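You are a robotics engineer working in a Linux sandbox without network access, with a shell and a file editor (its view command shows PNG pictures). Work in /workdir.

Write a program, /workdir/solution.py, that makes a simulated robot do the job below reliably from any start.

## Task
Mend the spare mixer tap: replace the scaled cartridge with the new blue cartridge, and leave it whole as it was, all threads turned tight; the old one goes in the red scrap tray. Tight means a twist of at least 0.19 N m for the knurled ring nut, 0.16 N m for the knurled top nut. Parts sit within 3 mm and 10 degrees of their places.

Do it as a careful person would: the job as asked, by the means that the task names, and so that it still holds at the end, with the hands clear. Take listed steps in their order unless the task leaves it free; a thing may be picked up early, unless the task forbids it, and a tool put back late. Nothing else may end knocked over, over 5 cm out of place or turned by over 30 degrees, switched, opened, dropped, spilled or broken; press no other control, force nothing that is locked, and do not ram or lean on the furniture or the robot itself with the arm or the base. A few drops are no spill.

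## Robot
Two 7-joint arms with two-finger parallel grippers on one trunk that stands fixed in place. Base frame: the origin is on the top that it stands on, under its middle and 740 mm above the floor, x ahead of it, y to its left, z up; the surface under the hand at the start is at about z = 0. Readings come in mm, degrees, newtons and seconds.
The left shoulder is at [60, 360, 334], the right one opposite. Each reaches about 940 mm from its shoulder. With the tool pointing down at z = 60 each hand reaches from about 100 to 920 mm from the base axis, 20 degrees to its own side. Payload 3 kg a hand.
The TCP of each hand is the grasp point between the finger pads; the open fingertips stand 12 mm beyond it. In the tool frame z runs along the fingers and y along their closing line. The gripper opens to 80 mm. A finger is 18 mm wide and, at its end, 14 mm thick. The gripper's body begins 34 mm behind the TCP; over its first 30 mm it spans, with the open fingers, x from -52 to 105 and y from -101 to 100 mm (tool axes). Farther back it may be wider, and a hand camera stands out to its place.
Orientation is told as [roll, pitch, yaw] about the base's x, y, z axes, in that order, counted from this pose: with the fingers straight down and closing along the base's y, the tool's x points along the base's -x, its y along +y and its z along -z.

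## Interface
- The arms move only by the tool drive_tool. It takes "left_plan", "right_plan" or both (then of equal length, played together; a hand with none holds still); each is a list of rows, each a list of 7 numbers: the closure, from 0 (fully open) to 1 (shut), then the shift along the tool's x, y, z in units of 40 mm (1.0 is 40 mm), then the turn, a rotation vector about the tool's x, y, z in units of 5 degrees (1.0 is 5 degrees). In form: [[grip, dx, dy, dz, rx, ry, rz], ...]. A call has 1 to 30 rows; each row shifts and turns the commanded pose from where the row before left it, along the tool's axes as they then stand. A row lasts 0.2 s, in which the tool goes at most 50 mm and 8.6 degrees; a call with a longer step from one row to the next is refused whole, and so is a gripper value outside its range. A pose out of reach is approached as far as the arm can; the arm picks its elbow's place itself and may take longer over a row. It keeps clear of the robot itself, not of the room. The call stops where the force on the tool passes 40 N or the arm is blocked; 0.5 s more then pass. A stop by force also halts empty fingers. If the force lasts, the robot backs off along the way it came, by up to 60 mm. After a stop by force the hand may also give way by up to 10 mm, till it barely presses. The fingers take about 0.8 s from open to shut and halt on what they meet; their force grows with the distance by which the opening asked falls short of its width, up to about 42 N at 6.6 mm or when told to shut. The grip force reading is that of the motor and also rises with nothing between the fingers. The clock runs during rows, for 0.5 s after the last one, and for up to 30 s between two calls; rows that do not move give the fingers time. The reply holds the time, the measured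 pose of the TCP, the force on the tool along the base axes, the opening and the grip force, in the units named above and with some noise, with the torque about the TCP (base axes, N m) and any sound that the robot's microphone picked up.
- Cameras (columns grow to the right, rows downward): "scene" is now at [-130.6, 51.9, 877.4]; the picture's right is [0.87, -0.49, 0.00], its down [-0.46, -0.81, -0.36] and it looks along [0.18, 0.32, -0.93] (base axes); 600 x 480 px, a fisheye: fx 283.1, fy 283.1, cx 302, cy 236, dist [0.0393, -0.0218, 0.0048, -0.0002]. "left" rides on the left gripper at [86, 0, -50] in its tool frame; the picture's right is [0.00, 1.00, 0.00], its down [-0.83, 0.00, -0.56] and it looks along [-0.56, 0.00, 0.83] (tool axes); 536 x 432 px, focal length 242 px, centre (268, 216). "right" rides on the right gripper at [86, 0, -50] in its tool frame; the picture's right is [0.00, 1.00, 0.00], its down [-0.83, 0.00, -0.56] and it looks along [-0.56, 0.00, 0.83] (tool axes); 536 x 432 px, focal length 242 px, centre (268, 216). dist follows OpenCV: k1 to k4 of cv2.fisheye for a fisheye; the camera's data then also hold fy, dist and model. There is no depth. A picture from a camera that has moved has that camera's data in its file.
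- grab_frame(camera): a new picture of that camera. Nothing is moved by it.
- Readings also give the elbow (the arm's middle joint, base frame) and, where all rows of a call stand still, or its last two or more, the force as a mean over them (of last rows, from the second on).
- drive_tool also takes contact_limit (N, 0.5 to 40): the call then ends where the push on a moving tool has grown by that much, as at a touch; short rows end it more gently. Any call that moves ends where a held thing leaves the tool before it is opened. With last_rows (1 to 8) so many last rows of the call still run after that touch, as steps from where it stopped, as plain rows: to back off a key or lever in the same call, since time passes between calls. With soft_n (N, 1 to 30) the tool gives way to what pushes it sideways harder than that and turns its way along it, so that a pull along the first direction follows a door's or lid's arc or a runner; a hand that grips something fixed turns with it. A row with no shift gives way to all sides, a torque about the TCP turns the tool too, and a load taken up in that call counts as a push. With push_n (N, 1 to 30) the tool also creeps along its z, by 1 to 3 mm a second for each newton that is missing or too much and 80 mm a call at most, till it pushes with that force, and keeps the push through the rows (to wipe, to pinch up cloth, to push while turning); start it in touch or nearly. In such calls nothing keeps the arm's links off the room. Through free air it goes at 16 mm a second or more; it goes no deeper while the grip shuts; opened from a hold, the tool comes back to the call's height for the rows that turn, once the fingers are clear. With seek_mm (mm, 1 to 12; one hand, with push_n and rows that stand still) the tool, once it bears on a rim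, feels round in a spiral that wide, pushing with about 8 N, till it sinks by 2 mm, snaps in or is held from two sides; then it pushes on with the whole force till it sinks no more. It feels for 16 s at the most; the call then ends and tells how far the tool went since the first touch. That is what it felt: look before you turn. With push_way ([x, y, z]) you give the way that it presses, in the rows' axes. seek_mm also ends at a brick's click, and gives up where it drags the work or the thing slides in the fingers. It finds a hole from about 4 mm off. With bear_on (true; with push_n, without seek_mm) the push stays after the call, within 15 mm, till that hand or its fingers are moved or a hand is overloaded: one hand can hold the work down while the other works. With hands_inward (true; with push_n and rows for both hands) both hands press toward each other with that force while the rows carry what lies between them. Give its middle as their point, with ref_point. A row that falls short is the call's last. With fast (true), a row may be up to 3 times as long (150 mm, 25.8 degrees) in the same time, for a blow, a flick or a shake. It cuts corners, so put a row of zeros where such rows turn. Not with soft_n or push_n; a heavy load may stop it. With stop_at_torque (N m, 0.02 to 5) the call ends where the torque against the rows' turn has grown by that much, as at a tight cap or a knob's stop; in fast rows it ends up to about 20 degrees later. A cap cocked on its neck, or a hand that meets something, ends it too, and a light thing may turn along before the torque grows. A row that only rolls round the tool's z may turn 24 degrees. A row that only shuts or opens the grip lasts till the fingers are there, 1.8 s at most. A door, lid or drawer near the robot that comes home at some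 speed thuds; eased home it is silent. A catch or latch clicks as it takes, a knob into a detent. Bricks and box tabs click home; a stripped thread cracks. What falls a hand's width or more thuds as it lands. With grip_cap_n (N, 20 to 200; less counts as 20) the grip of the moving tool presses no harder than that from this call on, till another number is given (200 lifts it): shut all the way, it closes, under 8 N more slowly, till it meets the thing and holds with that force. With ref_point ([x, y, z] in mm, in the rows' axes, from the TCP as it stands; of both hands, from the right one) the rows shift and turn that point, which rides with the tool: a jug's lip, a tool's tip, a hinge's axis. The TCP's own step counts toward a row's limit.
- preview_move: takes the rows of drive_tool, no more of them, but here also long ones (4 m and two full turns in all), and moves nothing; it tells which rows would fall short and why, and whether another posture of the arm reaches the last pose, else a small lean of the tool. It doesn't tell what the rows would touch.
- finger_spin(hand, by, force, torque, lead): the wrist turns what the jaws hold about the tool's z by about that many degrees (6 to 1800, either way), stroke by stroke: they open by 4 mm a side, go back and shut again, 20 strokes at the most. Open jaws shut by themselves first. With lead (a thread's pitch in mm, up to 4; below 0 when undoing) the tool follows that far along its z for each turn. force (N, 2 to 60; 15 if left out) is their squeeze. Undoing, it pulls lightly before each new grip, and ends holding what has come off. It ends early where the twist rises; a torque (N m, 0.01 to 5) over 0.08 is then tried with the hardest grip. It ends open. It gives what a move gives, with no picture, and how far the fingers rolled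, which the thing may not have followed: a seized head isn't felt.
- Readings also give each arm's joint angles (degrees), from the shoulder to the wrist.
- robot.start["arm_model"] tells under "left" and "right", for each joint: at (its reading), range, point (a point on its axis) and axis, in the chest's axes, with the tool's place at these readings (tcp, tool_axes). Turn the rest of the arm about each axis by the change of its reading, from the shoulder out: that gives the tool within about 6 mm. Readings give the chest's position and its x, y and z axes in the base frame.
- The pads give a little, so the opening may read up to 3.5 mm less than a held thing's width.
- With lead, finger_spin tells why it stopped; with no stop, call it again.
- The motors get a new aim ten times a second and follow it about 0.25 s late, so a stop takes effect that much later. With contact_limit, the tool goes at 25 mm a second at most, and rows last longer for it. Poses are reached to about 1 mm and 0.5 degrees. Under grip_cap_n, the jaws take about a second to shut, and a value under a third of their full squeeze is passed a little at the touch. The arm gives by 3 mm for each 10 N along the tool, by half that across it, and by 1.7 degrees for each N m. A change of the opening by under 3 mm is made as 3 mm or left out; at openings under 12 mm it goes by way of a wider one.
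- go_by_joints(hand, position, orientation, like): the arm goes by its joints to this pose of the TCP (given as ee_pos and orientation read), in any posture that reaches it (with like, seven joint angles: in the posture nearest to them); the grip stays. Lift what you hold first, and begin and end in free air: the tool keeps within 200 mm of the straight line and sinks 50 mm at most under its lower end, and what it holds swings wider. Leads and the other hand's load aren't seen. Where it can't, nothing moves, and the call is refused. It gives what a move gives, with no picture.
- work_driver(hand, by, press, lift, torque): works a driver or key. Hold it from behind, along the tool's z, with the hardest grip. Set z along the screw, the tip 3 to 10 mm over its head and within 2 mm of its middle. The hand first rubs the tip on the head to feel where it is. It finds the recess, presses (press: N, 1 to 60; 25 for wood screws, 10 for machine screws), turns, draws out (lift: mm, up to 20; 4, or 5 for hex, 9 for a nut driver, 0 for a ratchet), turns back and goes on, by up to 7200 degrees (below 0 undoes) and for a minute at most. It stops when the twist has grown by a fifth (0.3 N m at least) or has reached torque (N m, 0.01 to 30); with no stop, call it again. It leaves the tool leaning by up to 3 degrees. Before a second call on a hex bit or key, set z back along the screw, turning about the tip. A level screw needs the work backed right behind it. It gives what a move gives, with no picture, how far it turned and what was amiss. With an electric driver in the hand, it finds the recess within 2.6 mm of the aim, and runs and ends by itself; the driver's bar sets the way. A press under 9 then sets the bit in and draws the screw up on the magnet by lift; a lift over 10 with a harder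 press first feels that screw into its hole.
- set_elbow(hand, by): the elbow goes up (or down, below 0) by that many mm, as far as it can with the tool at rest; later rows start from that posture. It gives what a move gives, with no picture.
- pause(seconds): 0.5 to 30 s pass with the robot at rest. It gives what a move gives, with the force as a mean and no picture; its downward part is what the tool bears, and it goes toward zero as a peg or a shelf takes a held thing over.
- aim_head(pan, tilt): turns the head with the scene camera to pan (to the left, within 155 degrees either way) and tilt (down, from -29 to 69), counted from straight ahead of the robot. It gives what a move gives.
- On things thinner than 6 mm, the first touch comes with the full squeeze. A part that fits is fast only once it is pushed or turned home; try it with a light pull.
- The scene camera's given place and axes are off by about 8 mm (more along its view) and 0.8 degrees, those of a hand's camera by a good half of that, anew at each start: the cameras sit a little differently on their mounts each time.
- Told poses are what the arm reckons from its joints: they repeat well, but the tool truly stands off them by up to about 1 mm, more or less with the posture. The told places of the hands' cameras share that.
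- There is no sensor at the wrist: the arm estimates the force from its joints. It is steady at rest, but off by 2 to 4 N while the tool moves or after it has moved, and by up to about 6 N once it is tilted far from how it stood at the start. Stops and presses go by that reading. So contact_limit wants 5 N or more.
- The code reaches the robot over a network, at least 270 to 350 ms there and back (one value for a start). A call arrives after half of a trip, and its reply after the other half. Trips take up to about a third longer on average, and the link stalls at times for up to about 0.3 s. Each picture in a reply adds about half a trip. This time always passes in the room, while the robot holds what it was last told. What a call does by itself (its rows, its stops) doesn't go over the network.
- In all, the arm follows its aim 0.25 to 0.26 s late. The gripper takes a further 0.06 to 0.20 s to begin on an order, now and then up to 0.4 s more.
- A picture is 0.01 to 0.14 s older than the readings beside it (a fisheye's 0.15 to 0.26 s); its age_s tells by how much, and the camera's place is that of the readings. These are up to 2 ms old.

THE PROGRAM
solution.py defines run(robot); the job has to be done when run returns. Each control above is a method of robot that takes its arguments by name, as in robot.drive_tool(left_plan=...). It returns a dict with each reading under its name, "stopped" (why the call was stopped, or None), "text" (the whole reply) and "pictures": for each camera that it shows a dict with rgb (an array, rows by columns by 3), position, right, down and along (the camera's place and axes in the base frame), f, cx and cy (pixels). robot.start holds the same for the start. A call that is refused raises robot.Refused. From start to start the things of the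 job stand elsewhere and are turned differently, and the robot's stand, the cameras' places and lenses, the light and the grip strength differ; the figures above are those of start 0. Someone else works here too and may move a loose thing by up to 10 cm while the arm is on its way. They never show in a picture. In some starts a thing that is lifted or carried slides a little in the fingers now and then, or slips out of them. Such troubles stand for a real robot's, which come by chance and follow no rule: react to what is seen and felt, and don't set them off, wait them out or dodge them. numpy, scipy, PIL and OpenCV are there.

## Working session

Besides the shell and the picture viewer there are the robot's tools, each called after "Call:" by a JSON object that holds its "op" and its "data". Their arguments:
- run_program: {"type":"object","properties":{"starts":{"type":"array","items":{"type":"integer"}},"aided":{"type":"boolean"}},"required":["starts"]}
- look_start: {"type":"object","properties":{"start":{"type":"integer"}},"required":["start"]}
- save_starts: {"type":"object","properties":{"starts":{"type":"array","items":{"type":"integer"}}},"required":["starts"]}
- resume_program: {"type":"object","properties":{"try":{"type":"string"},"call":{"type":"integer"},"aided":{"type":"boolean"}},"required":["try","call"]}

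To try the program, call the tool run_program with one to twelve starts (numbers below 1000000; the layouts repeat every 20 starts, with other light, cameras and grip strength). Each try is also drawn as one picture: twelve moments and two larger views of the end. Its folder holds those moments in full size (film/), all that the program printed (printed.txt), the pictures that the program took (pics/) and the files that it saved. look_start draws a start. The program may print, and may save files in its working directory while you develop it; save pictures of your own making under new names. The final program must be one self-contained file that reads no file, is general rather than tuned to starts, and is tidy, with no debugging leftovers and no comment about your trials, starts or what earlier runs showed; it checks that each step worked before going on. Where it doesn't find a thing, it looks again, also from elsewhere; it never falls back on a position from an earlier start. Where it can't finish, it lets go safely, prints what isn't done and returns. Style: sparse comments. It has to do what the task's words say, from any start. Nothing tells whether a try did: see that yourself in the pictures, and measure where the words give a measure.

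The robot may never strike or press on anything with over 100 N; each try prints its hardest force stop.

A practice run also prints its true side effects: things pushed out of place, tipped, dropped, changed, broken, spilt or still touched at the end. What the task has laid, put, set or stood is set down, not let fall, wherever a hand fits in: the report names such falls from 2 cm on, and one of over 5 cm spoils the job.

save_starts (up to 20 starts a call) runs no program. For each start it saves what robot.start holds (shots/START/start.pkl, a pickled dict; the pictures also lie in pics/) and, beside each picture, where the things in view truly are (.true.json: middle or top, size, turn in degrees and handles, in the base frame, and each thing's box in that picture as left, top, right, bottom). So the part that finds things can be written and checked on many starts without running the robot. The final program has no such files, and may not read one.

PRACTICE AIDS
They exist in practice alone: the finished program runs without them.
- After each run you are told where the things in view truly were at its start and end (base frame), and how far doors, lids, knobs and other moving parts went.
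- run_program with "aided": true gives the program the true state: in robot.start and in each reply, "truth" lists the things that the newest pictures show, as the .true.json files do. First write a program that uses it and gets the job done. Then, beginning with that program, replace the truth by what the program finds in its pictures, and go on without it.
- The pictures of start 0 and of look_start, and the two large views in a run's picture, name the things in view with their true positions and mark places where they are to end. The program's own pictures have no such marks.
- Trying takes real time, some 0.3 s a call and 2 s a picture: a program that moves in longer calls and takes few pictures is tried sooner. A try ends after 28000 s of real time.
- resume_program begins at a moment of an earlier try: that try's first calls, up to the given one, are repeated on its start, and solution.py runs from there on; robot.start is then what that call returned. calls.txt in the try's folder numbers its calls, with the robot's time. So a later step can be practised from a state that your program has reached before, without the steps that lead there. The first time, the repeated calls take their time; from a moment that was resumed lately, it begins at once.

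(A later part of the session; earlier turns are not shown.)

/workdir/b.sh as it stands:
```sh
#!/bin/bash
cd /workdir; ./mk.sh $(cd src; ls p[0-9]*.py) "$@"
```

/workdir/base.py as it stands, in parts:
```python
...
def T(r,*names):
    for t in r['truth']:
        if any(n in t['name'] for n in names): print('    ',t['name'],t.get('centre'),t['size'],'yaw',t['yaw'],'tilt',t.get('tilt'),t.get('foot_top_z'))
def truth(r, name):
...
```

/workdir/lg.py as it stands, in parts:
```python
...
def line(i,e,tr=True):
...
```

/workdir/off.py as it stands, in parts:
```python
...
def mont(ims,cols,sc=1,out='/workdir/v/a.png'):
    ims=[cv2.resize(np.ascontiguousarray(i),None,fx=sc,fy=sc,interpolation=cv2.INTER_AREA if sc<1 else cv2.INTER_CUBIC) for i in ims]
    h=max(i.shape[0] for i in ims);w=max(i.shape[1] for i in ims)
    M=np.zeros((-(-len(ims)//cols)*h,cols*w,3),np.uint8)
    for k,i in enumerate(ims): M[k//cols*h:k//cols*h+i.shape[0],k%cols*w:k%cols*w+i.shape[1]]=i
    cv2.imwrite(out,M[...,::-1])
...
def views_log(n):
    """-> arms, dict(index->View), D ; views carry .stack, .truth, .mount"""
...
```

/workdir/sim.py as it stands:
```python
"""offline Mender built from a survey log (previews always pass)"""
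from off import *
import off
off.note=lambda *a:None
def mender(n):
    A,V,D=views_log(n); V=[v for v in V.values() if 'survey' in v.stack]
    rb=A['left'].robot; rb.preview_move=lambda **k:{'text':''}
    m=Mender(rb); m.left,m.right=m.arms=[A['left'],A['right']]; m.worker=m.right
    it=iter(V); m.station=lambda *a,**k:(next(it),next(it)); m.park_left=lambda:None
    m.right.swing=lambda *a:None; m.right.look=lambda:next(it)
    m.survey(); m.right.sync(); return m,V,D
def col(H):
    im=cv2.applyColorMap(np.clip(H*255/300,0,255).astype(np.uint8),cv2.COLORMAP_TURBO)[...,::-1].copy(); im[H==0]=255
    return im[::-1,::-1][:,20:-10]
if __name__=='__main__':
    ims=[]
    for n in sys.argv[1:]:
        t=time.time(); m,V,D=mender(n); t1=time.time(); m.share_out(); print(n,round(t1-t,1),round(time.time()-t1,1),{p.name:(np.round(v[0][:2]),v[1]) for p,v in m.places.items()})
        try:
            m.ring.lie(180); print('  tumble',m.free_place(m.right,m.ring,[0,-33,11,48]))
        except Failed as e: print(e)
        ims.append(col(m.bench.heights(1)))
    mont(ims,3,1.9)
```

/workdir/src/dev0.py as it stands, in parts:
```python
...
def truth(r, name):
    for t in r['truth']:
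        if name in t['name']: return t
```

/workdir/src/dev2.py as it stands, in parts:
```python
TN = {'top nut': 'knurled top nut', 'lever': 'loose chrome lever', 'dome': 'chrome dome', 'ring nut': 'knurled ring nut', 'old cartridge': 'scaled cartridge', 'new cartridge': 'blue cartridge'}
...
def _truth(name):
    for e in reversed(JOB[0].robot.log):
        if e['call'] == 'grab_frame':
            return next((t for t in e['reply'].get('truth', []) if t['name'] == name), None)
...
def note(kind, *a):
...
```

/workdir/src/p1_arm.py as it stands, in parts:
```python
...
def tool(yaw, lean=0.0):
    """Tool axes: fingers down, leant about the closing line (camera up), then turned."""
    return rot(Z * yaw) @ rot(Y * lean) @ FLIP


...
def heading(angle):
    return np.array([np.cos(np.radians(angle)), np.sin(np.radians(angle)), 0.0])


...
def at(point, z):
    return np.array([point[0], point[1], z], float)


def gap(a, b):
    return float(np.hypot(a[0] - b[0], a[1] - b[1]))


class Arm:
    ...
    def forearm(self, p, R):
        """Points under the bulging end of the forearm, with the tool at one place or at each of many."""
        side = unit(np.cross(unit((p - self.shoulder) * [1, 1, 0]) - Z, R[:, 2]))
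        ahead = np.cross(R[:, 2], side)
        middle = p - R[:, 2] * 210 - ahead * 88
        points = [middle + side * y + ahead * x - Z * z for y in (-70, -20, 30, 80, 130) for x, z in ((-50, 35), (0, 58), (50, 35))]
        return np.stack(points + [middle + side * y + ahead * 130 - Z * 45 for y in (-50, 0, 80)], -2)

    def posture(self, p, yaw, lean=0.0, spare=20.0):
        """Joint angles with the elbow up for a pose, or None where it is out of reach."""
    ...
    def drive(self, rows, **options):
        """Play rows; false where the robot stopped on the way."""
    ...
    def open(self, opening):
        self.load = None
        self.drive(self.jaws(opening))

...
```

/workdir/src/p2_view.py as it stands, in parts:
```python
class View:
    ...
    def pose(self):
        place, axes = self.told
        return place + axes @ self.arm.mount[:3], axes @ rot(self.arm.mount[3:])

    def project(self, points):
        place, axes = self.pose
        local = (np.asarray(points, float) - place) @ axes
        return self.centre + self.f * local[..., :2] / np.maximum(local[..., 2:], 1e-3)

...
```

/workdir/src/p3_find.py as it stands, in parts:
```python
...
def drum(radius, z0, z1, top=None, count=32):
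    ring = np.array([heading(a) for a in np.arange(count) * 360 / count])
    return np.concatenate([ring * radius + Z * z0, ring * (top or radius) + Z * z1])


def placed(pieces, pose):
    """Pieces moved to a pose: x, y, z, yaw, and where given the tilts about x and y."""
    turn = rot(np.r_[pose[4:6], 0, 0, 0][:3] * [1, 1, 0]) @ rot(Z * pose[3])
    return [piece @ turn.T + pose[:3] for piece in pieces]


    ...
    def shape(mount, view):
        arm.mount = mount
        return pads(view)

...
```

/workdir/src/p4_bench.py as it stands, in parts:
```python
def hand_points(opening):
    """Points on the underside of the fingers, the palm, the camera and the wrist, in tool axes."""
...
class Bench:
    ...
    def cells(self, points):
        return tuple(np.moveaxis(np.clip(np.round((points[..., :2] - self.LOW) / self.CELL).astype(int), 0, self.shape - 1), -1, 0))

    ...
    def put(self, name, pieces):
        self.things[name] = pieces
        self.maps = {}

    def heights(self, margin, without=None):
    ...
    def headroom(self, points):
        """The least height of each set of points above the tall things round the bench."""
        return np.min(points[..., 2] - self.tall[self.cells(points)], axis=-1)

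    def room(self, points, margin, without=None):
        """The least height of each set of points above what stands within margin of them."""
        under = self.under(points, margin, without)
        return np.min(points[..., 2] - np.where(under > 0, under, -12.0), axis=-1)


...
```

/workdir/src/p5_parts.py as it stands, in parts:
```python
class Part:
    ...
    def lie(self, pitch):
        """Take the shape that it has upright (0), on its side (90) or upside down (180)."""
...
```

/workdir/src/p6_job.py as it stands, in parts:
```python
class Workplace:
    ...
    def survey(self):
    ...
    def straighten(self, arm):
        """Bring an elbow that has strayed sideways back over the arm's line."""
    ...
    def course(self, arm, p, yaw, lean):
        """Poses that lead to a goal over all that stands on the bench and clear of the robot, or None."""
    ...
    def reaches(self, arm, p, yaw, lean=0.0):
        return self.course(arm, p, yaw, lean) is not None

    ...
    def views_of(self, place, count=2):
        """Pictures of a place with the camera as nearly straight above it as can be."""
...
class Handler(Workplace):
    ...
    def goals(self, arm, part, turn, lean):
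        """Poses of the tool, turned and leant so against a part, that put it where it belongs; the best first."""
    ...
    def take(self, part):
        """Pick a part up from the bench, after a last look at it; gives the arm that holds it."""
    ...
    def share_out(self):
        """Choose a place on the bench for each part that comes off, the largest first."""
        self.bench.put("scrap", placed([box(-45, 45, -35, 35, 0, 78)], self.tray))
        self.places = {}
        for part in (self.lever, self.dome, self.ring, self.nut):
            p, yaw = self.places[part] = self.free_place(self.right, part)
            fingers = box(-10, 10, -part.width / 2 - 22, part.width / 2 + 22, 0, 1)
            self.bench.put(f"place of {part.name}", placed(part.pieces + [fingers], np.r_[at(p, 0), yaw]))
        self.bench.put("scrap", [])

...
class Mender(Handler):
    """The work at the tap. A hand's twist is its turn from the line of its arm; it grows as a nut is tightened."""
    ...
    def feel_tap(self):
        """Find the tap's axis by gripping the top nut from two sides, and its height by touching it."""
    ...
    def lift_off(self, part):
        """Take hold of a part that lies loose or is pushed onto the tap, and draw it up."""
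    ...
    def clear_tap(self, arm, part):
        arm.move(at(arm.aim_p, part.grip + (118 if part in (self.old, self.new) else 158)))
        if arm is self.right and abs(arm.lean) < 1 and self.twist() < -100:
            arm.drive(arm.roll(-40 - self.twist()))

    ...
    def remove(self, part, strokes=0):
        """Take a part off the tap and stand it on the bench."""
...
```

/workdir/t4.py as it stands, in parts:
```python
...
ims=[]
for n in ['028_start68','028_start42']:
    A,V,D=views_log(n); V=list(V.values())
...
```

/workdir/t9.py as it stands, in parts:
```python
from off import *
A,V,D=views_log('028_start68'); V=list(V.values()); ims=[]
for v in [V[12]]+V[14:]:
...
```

View /workdir/v/a.png

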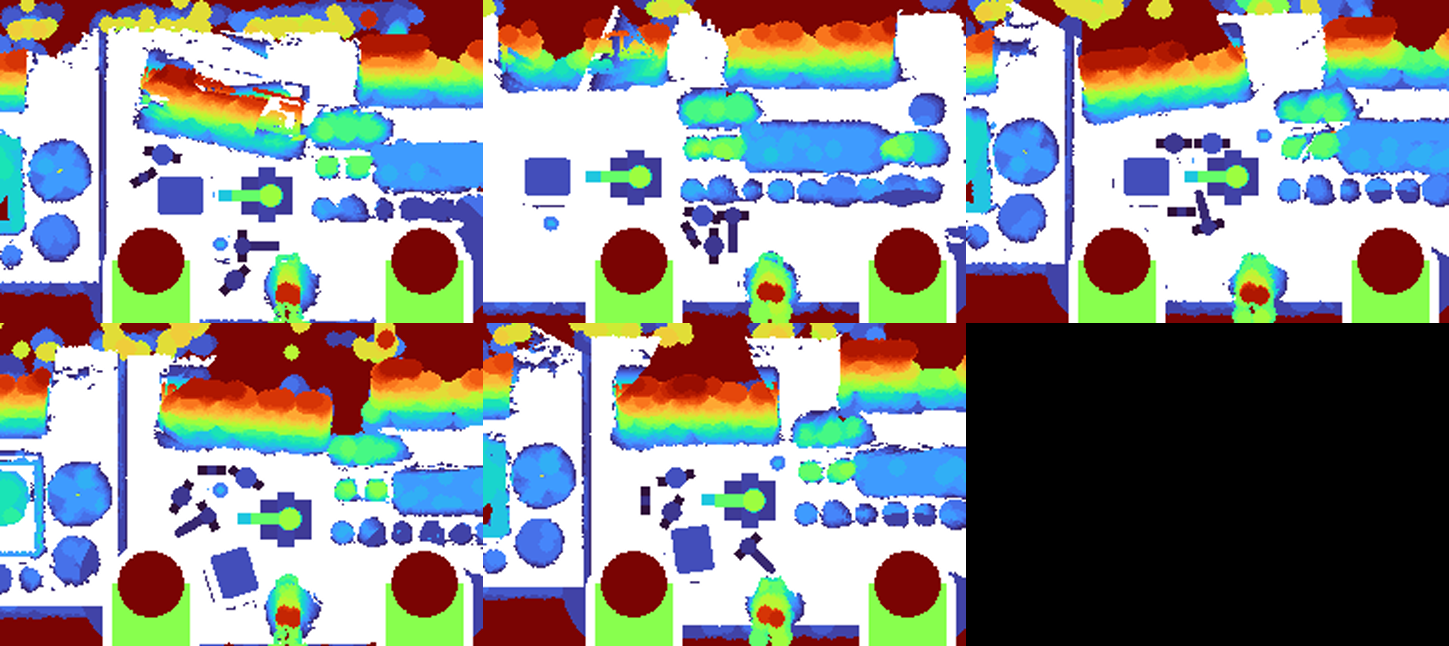

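```bash
cd /workdir && cat > t12.py <<'E'
from sim import *
ims=[]
for n in ['028_start68','028_start42','028_start43','028_start60','028_start56']:
    m,V,D=mender(n); m.share_out(); b=m.bench; arm=m.right; part=m.ring; part.lie(180)
    b.put('place of ring nut',[])
    for k in list(b.things):
        if k.startswith('place of') and b.things[k]: b.put(k,b.things[k][:-1])
    b.put('spindle',[])
    P=b.xy[::2,::2][b.heights(28)[::2,::2]==0]; P=np.c_[P,np.full(len(P),17.)]; P=P[(P[:,0]<570)&(P[:,0]>0)&(np.abs(P[:,1]-100)<420)]
    im=col(b.heights(1)).copy()
    for leans in ([0,-33,11,48],[0,-28,42]):
      c=[0,0,0]
      for yaw in range(0,360,15):
        T=[tool(yaw,l) for l in leans]
        hand=P[:,None]+np.concatenate([hand_points(part.width+10)@R.T for R in T])
        a=b.room(hand,8)>5; h=a&(np.min([b.headroom(arm.forearm(P,R)) for R in T],axis=0)>20)
        k=[p for p in P[h][::3] if all(arm.posture(p,yaw,l) is not None for l in leans)]
        c[0]+=a.sum(); c[1]+=h.sum(); c[2]+=3*len(k)
        if len(leans)==4:
            for p in k:
                i,j=b.cells(p); q=np.array([b.shape[1]-1-j-20,b.shape[0]-1-i]); cv2.line(im,tuple(map(int,q)),tuple(map(int,q-4*heading(yaw)[1::-1])),(255,0,255),1)
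      print(n,len(P),leans,c)
    ims.append(im)
mont(ims,3,1.9)
E
python t12.py
```

```text
028_start68 758 [0, -33, 11, 48] [np.int64(0), np.int64(0), 0]
028_start68 758 [0, -28, 42] [np.int64(0), np.int64(0), 0]
028_start42 1259 [0, -33, 11, 48] [np.int64(1), np.int64(1), 0]
028_start42 1259 [0, -28, 42] [np.int64(5), np.int64(4), 0]
028_start43 1136 [0, -33, 11, 48] [np.int64(0), np.int64(0), 0]
028_start43 1136 [0, -28, 42] [np.int64(13), np.int64(6), 0]
028_start60 892 [0, -33, 11, 48] [np.int64(2), np.int64(2), 0]
028_start60 892 [0, -28, 42] [np.int64(17), np.int64(15), 0]
028_start56 1033 [0, -33, 11, 48] [np.int64(21), np.int64(21), 0]
028_start56 1033 [0, -28, 42] [np.int64(40), np.int64(35), 0]
```

View /workdir/v/a.png

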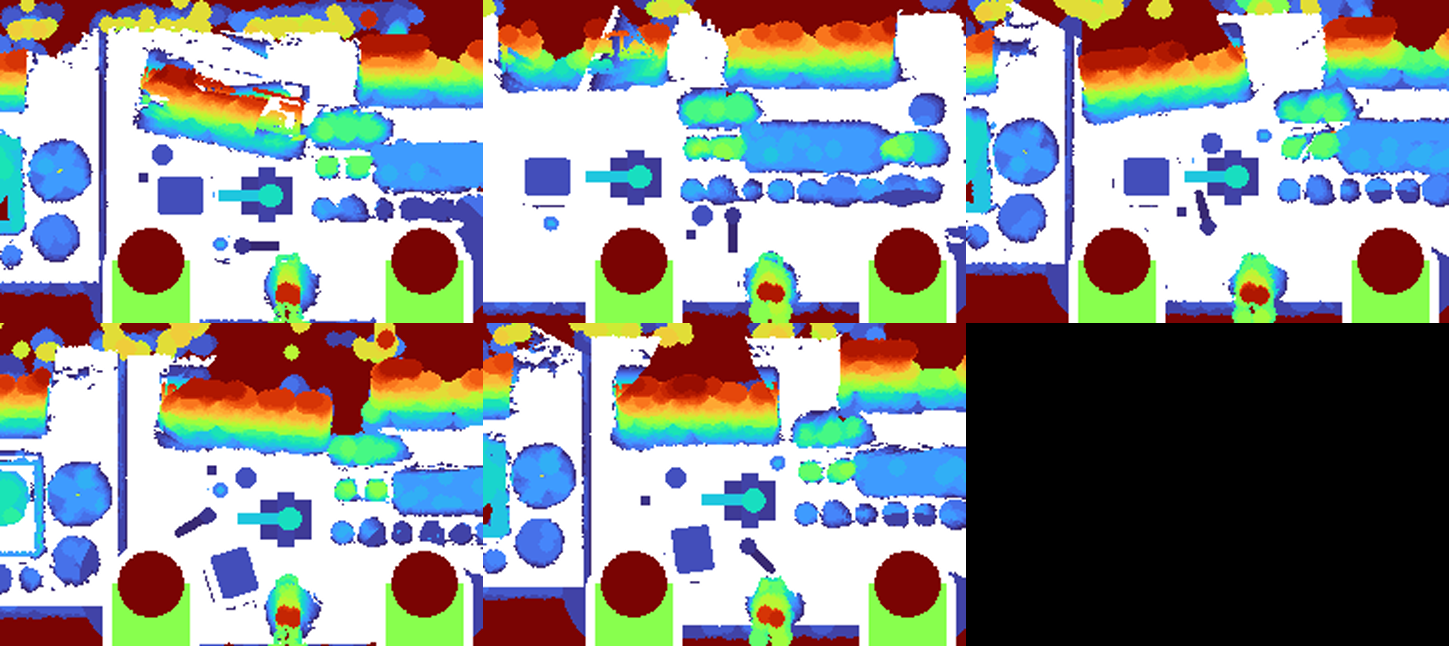

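```bash
cd /workdir && cat > t12.py <<'E'
from sim import *
for n in ['028_start68','028_start42','028_start43','028_start60','028_start56']:
    m,V,D=mender(n); m.share_out(); b=m.bench; arm=m.right; part=m.ring; part.lie(180)
    b.put('place of ring nut',[])
    for k in list(b.things):
        if k.startswith('place of') and b.things[k]: b.put(k,b.things[k][:-1])
    b.put('spindle',[])
    P0=b.xy[::2,::2][b.heights(28)[::2,::2]==0]; out=[]
    for z,leans in ((17,[0,-32]),(17,[0,45]),(17,[0,30]),(17,[0,-20]),(23,[0,55]),(23,[0,-38]),(49,[0,60]),(49,[0,-48])):
      P=np.c_[P0,np.full(len(P0),z)]; P=P[(P[:,0]<570)&(P[:,0]>0)&(np.abs(P[:,1]-100)<420)]
      c=[0,0,0]
      for yaw in range(0,360,15):
        T=[tool(yaw,l) for l in leans]
        hand=P[:,None]+np.concatenate([hand_points(part.width+10)@R.T for R in T])
        a=b.room(hand,8)>5; h=a&(np.min([b.headroom(arm.forearm(P,R)) for R in T],axis=0)>10)
        k=[p for p in P[h][::5] if all(arm.posture(p,yaw,l) is not None for l in leans)]
        c[0]+=a.sum(); c[1]+=h.sum(); c[2]+=5*len(k)
      out.append(f"{leans[1]}@{z}:{c[0]}/{c[1]}/{c[2]}")
    print(n,' '.join(out))
E
python t12.py
```

```text
028_start68 -32@17:43/38/0 45@17:23/14/0 30@17:196/191/0 -20@17:219/208/15 55@23:7/3/0 -38@23:49/43/0 60@49:176/110/0 -48@49:152/121/0
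028_start42 -32@17:423/419/10 45@17:226/181/0 30@17:775/636/15 -20@17:1052/1039/45 55@23:147/27/5 -38@23:442/403/15 60@49:441/186/0 -48@49:875/703/10
028_start43 -32@17:263/263/75 45@17:109/89/15 30@17:460/447/35 -20@17:1157/1157/595 55@23:53/26/5 -38@23:266/266/70 60@49:345/258/35 -48@49:448/431/75
028_start60 -32@17:368/366/260 45@17:496/411/90 30@17:1221/1141/360 -20@17:1325/1251/785 55@23:356/222/0 -38@23:523/495/275 60@49:1060/747/75 -48@49:1001/871/330
028_start56 -32@17:513/513/210 45@17:257/232/15 30@17:892/846/110 -20@17:1324/1324/540 55@23:205/128/10 -38@23:597/555/180 60@49:834/645/55 -48@49:928/886/200
```

```bash
cd /workdir && cat > t13.py <<'E'
from off import *
A,V,D=views_log('028_start68'); a=A['right']; print(a.model['range'].tolist())
for lean in (-32,30,45,60):
  for r in (450,550,650,750):
    p=at(a.shoulder+heading(60)*r,17 if lean<60 else 49)
    print(lean,r,''.join('#' if a.posture(p,60-t,lean) is not None else '.' for t in range(-225,136,15)), [np.round(q).astype(int).tolist() for q in [a.posture(p,60+180,lean,0)] if q is not None])
E
python t13.py
```

```text
[[-164.0, 164.0], [-99.0, 99.0], [-164.0, 164.0], [6.0, 174.0], [-164.0, 164.0], [-33.0, 179.0], [-209.0, 119.0]]
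-32 450 ..############........... [[60, 34, 0, 120, 0, 58, -180]]
-32 550 ..#############.......... [[60, 46, 0, 96, 0, 70, -180]]
-32 650 ...#############......... [[60, 66, 0, 59, 0, 87, -180]]
-32 750 ........###########...... []
30 450 ##...#################### []
30 550 ######################### [[60, 39, 0, 137, 0, -26, -180]]
30 650 ######################### [[60, 45, 0, 118, 0, -14, -180]]
30 750 #..########.........##### [[60, 56, 0, 94, 0, 0, -180]]
45 450 ##...#################### []
45 550 ##...#################### []
45 650 ###.#########.....####### []
45 750 ##########...........#### [[60, 60, 0, 97, 0, -22, -180]]
60 450 #.....################### []
60 550 ##...#################### []
60 650 ###.########.......###### []
60 750 ###.######...........#### []
```

```bash
cd /workdir
cat > src/x6.py <<'E'


def _drop(self, arm, part, p, yaw):
    rng = np.random.default_rng(int(abs(self.tap[0] * 1000)) + len(self.robot.log))
    self.straighten(arm)
    poses = self.course(arm, p, yaw, arm.lean)
    k = max(2, int(len(poses) * rng.uniform(0.25, 1.0)))
    rows = arm.rows(poses[:k], 49)
    arm.load = None
    for row in rows[-2:]: row[0] = 1 - (part.width + 10) / 80
    arm.closure = rows[-1][0]
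    arm.drive(rows)
    part.pose = np.r_[at(arm.p, 0), 0]; z = arm.p[2]
    self.views_of(part.pose, 2)
    t = _truth(TN[part.name])
    if t is None:
        for s in ([0, 150], [0, -150], [-120, 0]):
            self.views_of(part.pose[:3] + at(s, 0), 1); t = _truth(TN[part.name])
            if t: break
    note("landed", part.name, part.pose[:2], z, str(t and (round(gap(t['centre'], part.pose)), t['centre'], t['yaw'], t['tilt'])))
    if t:
        c = at(t['centre'], 0)
        self.views_of(c, 2)
        self.bench.put(part.name, [drum(max(t['size']) / 2, 0, t['foot_top_z'][1]) + c])
def _aside(self, arm, part):
    self.bench.put(f"place of {part.name}", [])
    p, yaw = self.places.pop(part)
    _drop(self, arm, part, p + Z * 60, yaw)
def _mend(self):
    self.survey(); self.share_out(); self.feel_tap()
    self.lay_aside = lambda arm, part: _aside(self, arm, part)
    self.remove(self.nut, 5); self.remove(self.lever)
    self.bench.put("spindle", placed([drum(26, 0, 143)], self.tap))
    self.remove(self.dome); self.remove(self.ring, 4)
    self.bench.put("spindle", [])
    self.lift_off(self.old); self.clear_tap(self.worker, self.old); arm = self.worker
    p, yaw = next(goal for goal in islice(self.goals(arm, self.old, 0, arm.lean), 80) if self.reaches(arm, *goal, arm.lean))
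    _drop(self, arm, self.old, p + Z * 80, yaw)
    arm = self.take(self.new)
    p, yaw = next(goal for goal in self.goals(arm, self.new, 0, arm.lean) if self.reaches(arm, *goal, arm.lean))
    _drop(self, arm, self.new, at(p, 165), yaw)
Mender.mend = _mend
E
./b.sh dev1.py dev2.py x6.py
```

```text
1624 ../solution.py
```

Call:
{"op": "run_program", "data": {"starts": [69,72,73,74,75,76,77,79], "aided": true}}

```text
start 69: the program ran to its end; ended at 480 s after 354 calls; force stops 0; side effects: none; picture: runs/030_start69/film.png
truly, at the start (base frame, mm): blue cartridge middle [140.0, 72.0, 36.0], turned -87.0 degrees; loose chrome lever middle [282.0, 85.0, 125.0], turned -90.0 degrees; chrome dome middle [282.0, 45.0, 103.0], turned -90.0 degrees; knurled top nut middle [282.0, 45.0, 141.0], turned -90.0 degrees; mend scrap top [282.0, 285.0, 4.0], turned -90.0 degrees; vent tube middle [462.0, -93.0, 51.0], turned 90.0 degrees; vent tube middle [462.0, -155.0, 51.0], turned 90.0 degrees; tap leaflet middle [567.0, 177.0, 133.0], turned -105.0 degrees; vent tube middle [462.0, -217.0, 51.0], turned 90.0 degrees; vent stand middle [462.0, -155.0, 23.0], turned -90.0 degrees; pan support middle [347.0, 600.0, 22.0], turned -70.0 degrees; red scrap tray middle [282.0, 285.0, 13.0], turned -90.0 degrees; green baby bottle middle [357.0, -100.0, 55.0], turned -70.0 degrees; yellow baby bottle middle [357.0, -183.0, 55.0], turned -50.0 degrees
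truly, at the end (base frame, mm): blue cartridge middle [132.0, 77.0, 36.0], turned -74.0 degrees; loose chrome lever middle [193.0, 129.0, 8.0], turned 80.0 degrees; knurled ring nut middle [345.0, 186.0, 8.0], turned 76.0 degrees; chrome dome middle [376.0, 148.0, 14.0], turned -89.0 degrees; scaled cartridge middle [284.0, 56.0, 137.0], turned -88.0 degrees; red scrap tray middle [282.0, 285.0, 13.0], turned -90.0 degrees; green baby bottle middle [357.0, -100.0, 55.0], turned -70.0 degrees

start 72: the program ran to its end; ended at 247 s after 152 calls; force stops 0; side effects: mend lever is still touched; picture: runs/030_start72/film.png
truly, at the start (base frame, mm): blue cartridge middle [125.0, 200.0, 36.0], turned -144.0 degrees; loose chrome lever middle [282.0, 85.0, 125.0], turned -90.0 degrees; chrome dome middle [282.0, 45.0, 103.0], turned -90.0 degrees; knurled top nut middle [282.0, 45.0, 141.0], turned -90.0 degrees; mend scrap top [254.0, 230.0, 4.0], turned 167.0 degrees; vent tube middle [462.0, -93.0, 51.0], turned 90.0 degrees; vent tube middle [462.0, -155.0, 51.0], turned 90.0 degrees; tap leaflet middle [609.0, 141.0, 133.0], turned -93.0 degrees; vent tube middle [462.0, -217.0, 51.0], turned 90.0 degrees; vent stand middle [462.0, -155.0, 23.0], turned -90.0 degrees; green baby bottle middle [357.0, -100.0, 55.0], turned -70.0 degrees; yellow baby bottle middle [357.0, -183.0, 55.0], turned -50.0 degrees; pan support middle [347.0, 600.0, 22.0], turned -70.0 degrees; baby bottle leaflet middle [631.0, -405.0, 133.0], turned -90.0 degrees; red scrap tray middle [254.0, 230.0, 13.0], turned 167.0 degrees
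truly, at the end (base frame, mm): blue cartridge middle [125.0, 200.0, 36.0], turned -144.0 degrees; loose chrome lever middle [281.0, 85.0, 128.0], turned -90.0 degrees; chrome dome middle [282.0, 45.0, 103.0], turned -90.0 degrees; knurled top nut middle [282.0, 45.0, 145.0], turned -105.0 degrees; scaled cartridge middle [280.0, 45.0, 107.0], turned -90.0 degrees; mend scrap top [254.0, 230.0, 4.0], turned 167.0 degrees; yellow hood middle [247.0, -93.0, 23.0], turned 90.0 degrees; red scrap tray middle [254.0, 230.0, 13.0], turned 167.0 degrees; pink collar middle [247.0, -171.0, 10.0], turned 90.0 degrees; teat middle [247.0, -249.0, 19.0], turned 90.0 degrees; tap leaflet middle [609.0, 141.0, 133.0], turned -93.0 degrees; green hood middle [247.0, -327.0, 23.0], turned 90.0 degrees
Not done: the lever is stuck

start 73: the program ran to its end; ended at 337 s after 242 calls; force stops 0; side effects: none; picture: runs/030_start73/film.png
truly, at the start (base frame, mm): loose chrome lever middle [282.0, 385.0, 125.0], turned -90.0 degrees; chrome dome middle [282.0, 345.0, 103.0], turned -90.0 degrees; knurled top nut middle [282.0, 345.0, 141.0], turned -90.0 degrees; mend scrap top [282.0, 585.0, 4.0], turned -90.0 degrees; tap leaflet middle [512.0, 494.0, 133.0], turned -75.0 degrees; vent tube middle [462.0, 83.0, 51.0], turned 90.0 degrees; vent tube middle [462.0, 145.0, 51.0], turned 90.0 degrees; baby bottle leaflet middle [631.0, -105.0, 133.0], turned -90.0 degrees; vent tube middle [462.0, 207.0, 51.0], turned 90.0 degrees; vent stand middle [462.0, 145.0, 23.0], turned -90.0 degrees; yellow baby bottle middle [357.0, 117.0, 55.0], turned -50.0 degrees
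truly, at the end (base frame, mm): blue cartridge middle [124.0, 561.0, 36.0], turned -54.0 degrees; loose chrome lever middle [152.0, 403.0, 7.0], turned 100.0 degrees; chrome dome middle [59.0, 197.0, 14.0], turned 76.0 degrees; mend scrap top [282.0, 585.0, 4.0], turned -90.0 degrees; yellow hood middle [247.0, 207.0, 23.0], turned 90.0 degrees; pink collar middle [247.0, 129.0, 10.0], turned 90.0 degrees; teat middle [247.0, 51.0, 19.0], turned 90.0 degrees; green hood middle [247.0, -27.0, 23.0], turned 90.0 degrees; green baby bottle middle [357.0, 200.0, 55.0], turned -70.0 degrees
Not done: the arm did not get where it was sent

start 74: the program ran to its end; ended at 316 s after 220 calls; force stops 0; side effects: mend dome is still touched; picture: runs/030_start74/film.png
truly, at the start (base frame, mm): blue cartridge middle [178.0, 169.0, 36.0], turned -108.0 degrees; loose chrome lever middle [282.0, 85.0, 125.0], turned -90.0 degrees; chrome dome middle [282.0, 45.0, 103.0], turned -90.0 degrees; knurled top nut middle [282.0, 45.0, 141.0], turned -90.0 degrees; mend scrap top [282.0, 285.0, 4.0], turned -90.0 degrees; vent tube middle [462.0, -93.0, 51.0], turned 90.0 degrees; vent tube middle [462.0, -155.0, 51.0], turned 90.0 degrees; vent tube middle [462.0, -217.0, 51.0], turned 90.0 degrees; tap leaflet middle [559.0, 195.0, 133.0], turned -106.0 degrees; green baby bottle middle [357.0, -100.0, 55.0], turned -70.0 degrees; vent stand middle [462.0, -155.0, 23.0], turned -90.0 degrees; yellow baby bottle middle [357.0, -183.0, 55.0], turned -50.0 degrees; red scrap tray middle [282.0, 285.0, 13.0], turned -90.0 degrees; pan support middle [347.0, 600.0, 22.0], turned -70.0 degrees; yellow hood middle [247.0, -93.0, 23.0], turned 90.0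 degrees
truly, at the end (base frame, mm): blue cartridge middle [178.0, 169.0, 36.0], turned -108.0 degrees; loose chrome lever middle [244.0, 167.0, 15.0], turned 114.0 degrees; chrome dome middle [282.0, 44.0, 107.0], turned -91.0 degrees; knurled top nut middle [323.0, 313.0, 12.0], turned -30.0 degrees; scaled cartridge middle [281.0, 45.0, 107.0], turned -90.0 degrees; mend scrap top [298.0, 287.0, 4.0], turned -87.0 degrees; yellow hood middle [247.0, -93.0, 23.0], turned 90.0 degrees; green baby bottle middle [357.0, -100.0, 55.0], turned -70.0 degrees; vent tube middle [462.0, -93.0, 51.0], turned 90.0 degrees; pink collar middle [247.0, -171.0, 10.0], turned 90.0 degrees; yellow baby bottle middle [357.0, -183.0, 55.0], turned -50.0 degrees; red scrap tray middle [298.0, 287.0, 13.0], turned -87.0 degrees; vent tube middle [462.0, -155.0, 51.0], turned 90.0 degrees; vent stand middle [462.0, -155.0, 23.0], turned -90.0 degrees; tap leaflet middle [559.0, 195.0, 133.0], turned -106.0 degrees; teat middle [247.0, -249.0, 19.0], turned 90.0 degrees
Not done: the ring nut was missed

start 75: the program ran to its end; ended at 457 s after 295 calls; force stops 0; side effects: mend worn is still touched; picture: runs/030_start75/film.png
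truly, at the start (base frame, mm): blue cartridge middle [332.0, 225.0, 36.0], turned -28.0 degrees; loose chrome lever middle [282.0, 135.0, 125.0], turned -90.0 degrees; chrome dome middle [282.0, 95.0, 103.0], turned -90.0 degrees; knurled top nut middle [282.0, 95.0, 141.0], turned -90.0 degrees; mend scrap top [282.0, 335.0, 4.0], turned -90.0 degrees; tap leaflet middle [612.0, 122.0, 133.0], turned -90.0 degrees; vent tube middle [462.0, -43.0, 51.0], turned 90.0 degrees; vent tube middle [462.0, -105.0, 51.0], turned 90.0 degrees; pan support middle [347.0, 650.0, 22.0], turned -70.0 degrees; green baby bottle middle [357.0, -50.0, 55.0], turned -70.0 degrees; vent tube middle [462.0, -167.0, 51.0], turned 90.0 degrees; vent stand middle [462.0, -105.0, 23.0], turned -90.0 degrees
truly, at the end (base frame, mm): blue cartridge middle [332.0, 225.0, 36.0], turned -28.0 degrees; loose chrome lever middle [177.0, 196.0, 8.0], turned 131.0 degrees; knurled ring nut middle [471.0, 236.0, 8.0], turned 137.0 degrees; knurled top nut middle [77.0, 260.0, 8.0], turned 50.0 degrees; scaled cartridge middle [280.0, 95.0, 220.0], turned -91.0 degrees; mend scrap top [282.0, 335.0, 4.0], turned -90.0 degrees; yellow baby bottle middle [357.0, -133.0, 55.0], turned -50.0 degrees; pink collar middle [247.0, -121.0, 10.0], turned 90.0 degrees; red scrap tray middle [282.0, 335.0, 13.0], turned -90.0 degrees; vent stand middle [462.0, -105.0, 23.0], turned -90.0 degrees; vent tube middle [462.0, -167.0, 51.0], turned 90.0 degrees; tap leaflet middle [612.0, 122.0, 133.0], turned -90.0 degrees; teat middle [247.0, -199.0, 19.0], turned 90.0 degrees; green hood middle [247.0, -277.0, 23.0], turned 90.0 degrees
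Traceback (most recent call last):
  File "solution.py", line 1538, in run
    _run(rec)
    ~~~~^^^^^
  File "solution.py", line 1503, in run
    Mender(robot).mend()
    ~~~~~~~~~~~~~~~~~~^^
  File "solution.py", line 1620, in _mend
    _drop(self, arm, self.old, p + Z * 80, yaw)
    ~~~~~^^^^^^^^^^^^^^^^^^^^^^^^^^^^^^^^^^^^^^
  File "solution.py", line 1589, in _drop
    k = max(2, int(len(poses) * rng.uniform(0.25, 1.0)))
                   ~~~^^^^^^^
TypeError: object of type 'NoneType' has no len()

start 76: the program ran to its end; ended at 309 s after 223 calls; force stops 0; side effects: mend dome is still touched; picture: runs/030_start76/film.png
truly, at the start (base frame, mm): blue cartridge middle [380.0, -20.0, 36.0], turned -36.0 degrees; loose chrome lever middle [282.0, 85.0, 125.0], turned -90.0 degrees; chrome dome middle [282.0, 45.0, 103.0], turned -90.0 degrees; knurled top nut middle [282.0, 45.0, 141.0], turned -90.0 degrees; mend scrap top [151.0, 208.0, 4.0], turned 8.0 degrees; tap leaflet middle [534.0, 196.0, 133.0], turned -90.0 degrees; vent tube middle [462.0, -93.0, 51.0], turned 90.0 degrees; vent tube middle [462.0, -155.0, 51.0], turned 90.0 degrees; vent tube middle [462.0, -217.0, 51.0], turned 90.0 degrees; vent stand middle [462.0, -155.0, 23.0], turned -90.0 degrees; green baby bottle middle [357.0, -100.0, 55.0], turned -70.0 degrees; yellow baby bottle middle [357.0, -183.0, 55.0], turned -50.0 degrees
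truly, at the end (base frame, mm): loose chrome lever middle [279.0, 219.0, 8.0], turned 37.0 degrees; chrome dome middle [282.0, 45.0, 104.0], turned -28.0 degrees; knurled top nut middle [351.0, 258.0, 8.0], turned -145.0 degrees; scaled cartridge middle [281.0, 45.0, 107.0], turned -90.0 degrees; mend scrap top [151.0, 208.0, 4.0], turned 8.0 degrees; yellow hood middle [247.0, -93.0, 23.0], turned 90.0 degrees; green baby bottle middle [357.0, -100.0, 55.0], turned -70.0 degrees; vent tube middle [462.0, -93.0, 51.0], turned 90.0 degrees; red scrap tray middle [151.0, 208.0, 13.0], turned 8.0 degrees; pink collar middle [247.0, -171.0, 10.0], turned 90.0 degrees; yellow baby bottle middle [357.0, -183.0, 55.0], turned -50.0 degrees; vent tube middle [462.0, -155.0, 51.0], turned 90.0 degrees; vent stand middle [462.0, -155.0, 23.0], turned -90.0 degrees; tap leaflet middle [534.0, 196.0, 133.0], turned -90.0 degrees; teat middle [247.0, -249.0, 19.0], turned 90.0 degrees; green hood middle [247.0, -327.0, 23.0], turned 90.0 degrees
Not done: the ring nut was missed

start 77: the program ran to its end; ended at 591 s after 406 calls; force stops 0; side effects: mend worn was dropped, not set down; picture: runs/030_start77/film.png
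truly, at the start (base frame, mm): blue cartridge middle [162.0, 236.0, 36.0], turned -117.0 degrees; loose chrome lever middle [282.0, 85.0, 125.0], turned -90.0 degrees; chrome dome middle [282.0, 45.0, 103.0], turned -90.0 degrees; knurled top nut middle [282.0, 45.0, 141.0], turned -90.0 degrees; mend scrap top [282.0, 285.0, 4.0], turned -90.0 degrees; pan support middle [347.0, 600.0, 22.0], turned -70.0 degrees; vent tube middle [462.0, -93.0, 51.0], turned 90.0 degrees; vent tube middle [462.0, -155.0, 51.0], turned 90.0 degrees; vent tube middle [462.0, -217.0, 51.0], turned 90.0 degrees; tap leaflet middle [532.0, 187.0, 133.0], turned -100.0 degrees; green baby bottle middle [357.0, -100.0, 55.0], turned -70.0 degrees; vent stand middle [462.0, -155.0, 23.0], turned -90.0 degrees; red scrap tray middle [282.0, 285.0, 13.0], turned -90.0 degrees; yellow baby bottle middle [357.0, -183.0, 55.0], turned -50.0 degrees
truly, at the end (base frame, mm): blue cartridge middle [174.0, 266.0, 17.0], turned -172.0 degrees; loose chrome lever middle [225.0, 163.0, 17.0], turned 131.0 degrees; chrome dome middle [190.0, 132.0, 14.0], turned 71.0 degrees; knurled top nut middle [134.0, 233.0, 8.0], turned 50.0 degrees; scaled cartridge middle [400.0, 65.0, 17.0], turned 148.0 degrees; red scrap tray middle [282.0, 285.0, 13.0], turned -90.0 degrees; yellow hood middle [247.0, -93.0, 23.0], turned 90.0 degrees; green baby bottle middle [357.0, -100.0, 55.0], turned -70.0 degrees; tap leaflet middle [532.0, 187.0, 133.0], turned -100.0 degrees; pink collar middle [247.0, -171.0, 10.0], turned 90.0 degrees; yellow baby bottle middle [357.0, -183.0, 55.0], turned -50.0 degrees; coffee pot ring middle [172.0, 610.0, 6.0], turned 90.0 degrees

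start 79: the program ran to its end; ended at 273 s after 179 calls; force stops 0; side effects: none; picture: runs/030_start79/film.png
truly, at the start (base frame, mm): blue cartridge middle [126.0, 201.0, 36.0], turned 10.0 degrees; loose chrome lever middle [282.0, 85.0, 125.0], turned -90.0 degrees; chrome dome middle [282.0, 45.0, 103.0], turned -90.0 degrees; knurled top nut middle [282.0, 45.0, 141.0], turned -90.0 degrees; mend scrap top [282.0, 285.0, 4.0], turned -90.0 degrees; vent tube middle [462.0, -93.0, 51.0], turned 90.0 degrees; tap leaflet middle [558.0, 229.0, 133.0], turned -88.0 degrees; vent tube middle [462.0, -155.0, 51.0], turned 90.0 degrees; pan support middle [347.0, 600.0, 22.0], turned -70.0 degrees; green baby bottle middle [357.0, -100.0, 55.0], turned -70.0 degrees; vent tube middle [462.0, -217.0, 51.0], turned 90.0 degrees; vent stand middle [462.0, -155.0, 23.0], turned -90.0 degrees; yellow baby bottle middle [357.0, -183.0, 55.0], turned -50.0 degrees; red scrap tray middle [282.0, 285.0, 13.0], turned -90.0 degrees
truly, at the end (base frame, mm): blue cartridge middle [126.0, 201.0, 36.0], turned 10.0 degrees; loose chrome lever middle [282.0, 85.0, 123.0], turned -90.0 degrees; chrome dome middle [282.0, 45.0, 103.0], turned -90.0 degrees; knurled top nut middle [282.0, 45.0, 145.0], turned -82.0 degrees; mend scrap top [282.0, 285.0, 4.0], turned -90.0 degrees; yellow hood middle [247.0, -93.0, 23.0], turned 90.0 degrees; green baby bottle middle [357.0, -100.0, 55.0], turned -70.0 degrees; vent tube middle [462.0, -93.0, 51.0], turned 90.0 degrees; yellow baby bottle middle [357.0, -183.0, 55.0], turned -50.0 degrees; pink collar middle [247.0, -171.0, 10.0], turned 90.0 degrees; vent tube middle [462.0, -155.0, 51.0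], turned 90.0 degrees; red scrap tray middle [282.0, 285.0, 13.0], turned -90.0 degrees; vent stand middle [462.0, -155.0, 23.0], turned -90.0 degrees; vent tube middle [462.0, -217.0, 51.0], turned 90.0 degrees; teat middle [247.0, -249.0, 19.0], turned 90.0 degrees; tap leaflet middle [558.0, 229.0, 133.0], turned -88.0 degrees
Not done: the dome was missed
```

```bash
cd /workdir; grep -H "landed\| go " runs/030*/notes.txt | sed 's/runs.030_start//; s/.notes.txt//' | cut -c1-150; cat > t14.py <<'E'
import cv2,glob
from off import mont
mont([cv2.imread(sorted(glob.glob(f'runs/030_start{n}/film/*'))[-1])[...,::-1] for n in (69,73,74,77)],2,0.9)
E
ls runs/030_start69/film | tail -3; python t14.py
```

```text
69:126 landed top nut [189.9  50. ] 129.6 (8, [198.0, 49.0, 13.0], 0.0, 114)
69:163 landed lever [232.5 106.6] 178.0 (45, [193.0, 129.0, 8.0], 80.0, 0)
69:199 landed dome [390.4 160.7] 124.1 (19, [376.0, 148.0, 14.0], -89.0, 0)
69:254 landed ring nut [357.2 214.1] 106.8 (31, [345.0, 186.0, 8.0], 76.0, 0)
69:292 landed old cartridge [290.5 122.6] 161.4 (67, [284.0, 56.0, 137.0], -88.0, 0)
69:343 landed new cartridge [130.1  72.8] 154.3 (5, [132.0, 77.0, 36.0], -74.0, 0)
72:130 landed top nut [282.3  45. ] 178.1 (0, [282.0, 45.0, 145.0], -105.0, 0)
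73:140 landed top nut [245.4 325.6] 280.7 (41, [282.0, 345.0, 145.0], -75.0, 0)
73:181 landed lever [281.8 345.7] 181.7 (142, [152.0, 403.0, 7.0], 100.0, 176)
73:209 landed dome [197.1 163.6] 123.5 (142, [59.0, 197.0, 14.0], 76.0, 180)
73:222 go False right hand out of reach, approached as far as the arm can: row 7 (row 7: the arm would meet the robot's body; short by 4.0 mm and 0.0 
73:228 go True right hand out of reach, approached as far as the arm can: row 2 (row 2: the arm would meet the other arm; short by 8.0 mm and 0.0 degr
73:234 go True right hand out of reach, approached as far as the arm can: row 1 (row 1: the arm would meet the other arm; short by 8.0 mm and 0.0 degr
73:240 go True 
74:128 landed top nut [282.  45.] 177.3 (0, [282.0, 45.0, 145.0], -48.0, 0)
74:165 landed lever [282.9  44.7] 181.2 (128, [244.0, 167.0, 15.0], 114.0, 173)
74:202 landed dome [299.5  74. ] 189.5 (35, [282.0, 44.0, 107.0], -90.0, 8)
75:127 landed top nut [280.9  95.3] 177.5 (1, [282.0, 95.0, 145.0], -131.0, 0)
75:164 landed lever [248.9  89.6] 182.5 (128, [177.0, 196.0, 8.0], 131.0, 0)
75:201 landed dome [180.1 159.9] 114.6 (111, [203.0, 51.0, 14.0], 56.0, 180)
75:258 landed ring nut [352.  127.6] 181.7 (161, [471.0, 236.0, 8.0], 137.0, 0)
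76:131 landed top nut [345.2 276.2] 99.3 (19, [351.0, 258.0, 8.0], -145.0, 0)
76:169 landed lever [299.2 260.4] 106.5 (46, [279.0, 219.0, 8.0], 37.0, 0)
76:205 landed dome [282.1  45. ] 180.6 (0, [282.0, 45.0, 104.0], -28.0, 0)
77:130 landed top nut [282.6  45. ] 177.5 (1, [282.0, 45.0, 145.0], -156.0, 0)
77:168 landed lever [281.9  45.2] 180.8 (135, [223.0, 167.0, 17.0], 130.0, 10)
77:209 landed dome [169.8 150.3] 118.5 (27, [190.0, 132.0, 14.0], 71.0, 0)
77:277 landed ring nut [360.2 210.8] 106.4 (93, [370.0, 118.0, 8.0], 149.0, 180)
77:329 landed old cartridge [289.5 112.9] 215.2 (120, [400.0, 65.0, 17.0], 148.0, 90)
77:394 landed new cartridge [211.6 197.5] 134.5 (78, [174.0, 266.0, 17.0], -172.0, 90)
79:125 landed top nut [281.8  45.4] 177.6 (0, [282.0, 45.0, 145.0], -83.0, 0)
79:163 landed lever [250.2  60.5] 182.0 (40, [282.0, 85.0, 123.0], -90.0, 5)
09_329s.png
10_409s.png
11_480s.png
```

View /workdir/v/a.png

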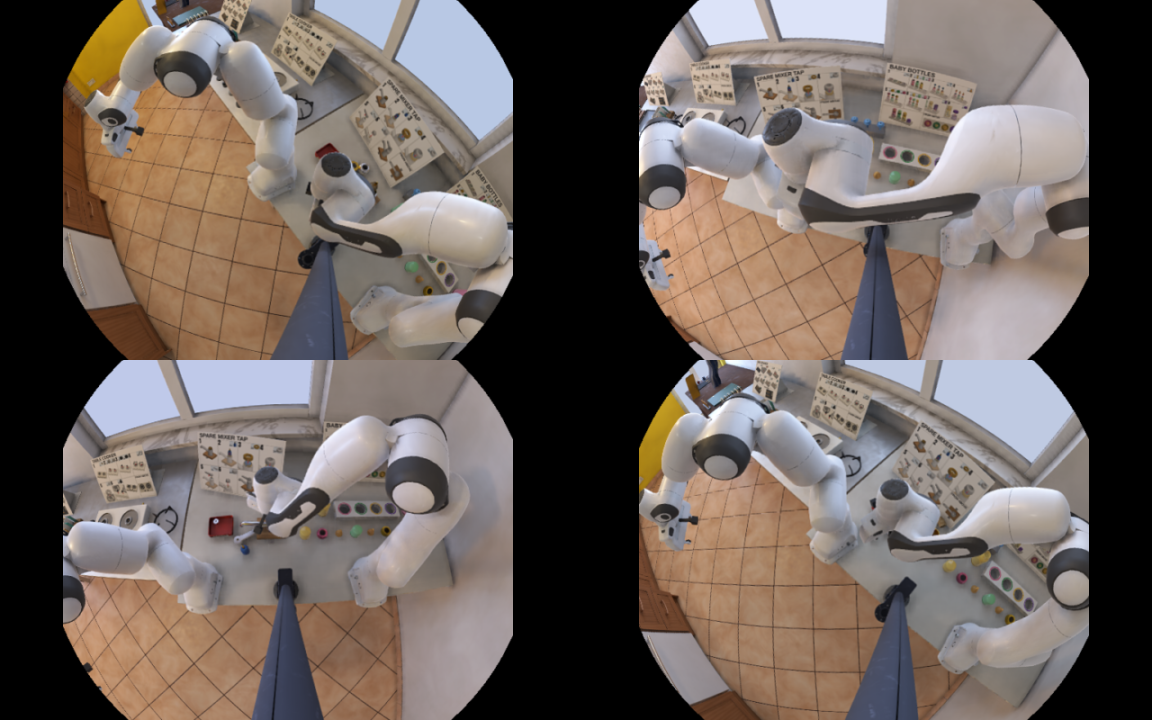

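```bash
cd /workdir
cat > drops.py <<'E'
from off import *
TN = {'top nut': 'knurled top nut', 'lever': 'loose chrome lever', 'dome': 'chrome dome', 'ring nut': 'knurled ring nut', 'old cartridge': 'scaled cartridge', 'new cartridge': 'blue cartridge'}
def cases():
    for n in (69,73,74,75,76,77):
        A,V,D=views_log(f'030_start{n}')
        for l in open(f'runs/030_start{n}/notes.txt'):
            if ' landed ' not in l: continue
            i=int(l.split()[0]); name=next(k for k in TN if 'landed '+k in l)
            vs=[v for v in V.values() if '_drop:'+name in v.stack]
            first=[v for v in vs if v.i<i]; second=[v for v in vs if v.i>=i]
            t=next((v.truth[TN[name]] for v in vs if TN[name] in v.truth),None)
            at_=np.array(l.split('[')[1].split(']')[0].split(),float)
            if t and t['centre'][2]<60: yield n,name,at_,first,second,t,D
if __name__=='__main__':
    ims=[]
    for n,name,p,f,s,t,D in cases():
        for v in (s or f)[:1]:
            px=v.project(np.array(t['centre'],float)); k=2.2 if name!='lever' else 1.2
            im=cv2.getRectSubPix(cv2.resize(v.rgb,None,fx=k,fy=k,interpolation=cv2.INTER_CUBIC),(240,240),tuple(map(float,px*k)))
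            cv2.putText(im,f"{n} {name[:4]} {t['tilt']}",(3,14),0,0.5,(255,255,0),1); ims.append(im)
    mont(ims,6,1)
E
python drops.py
```

```text
(no output)
```

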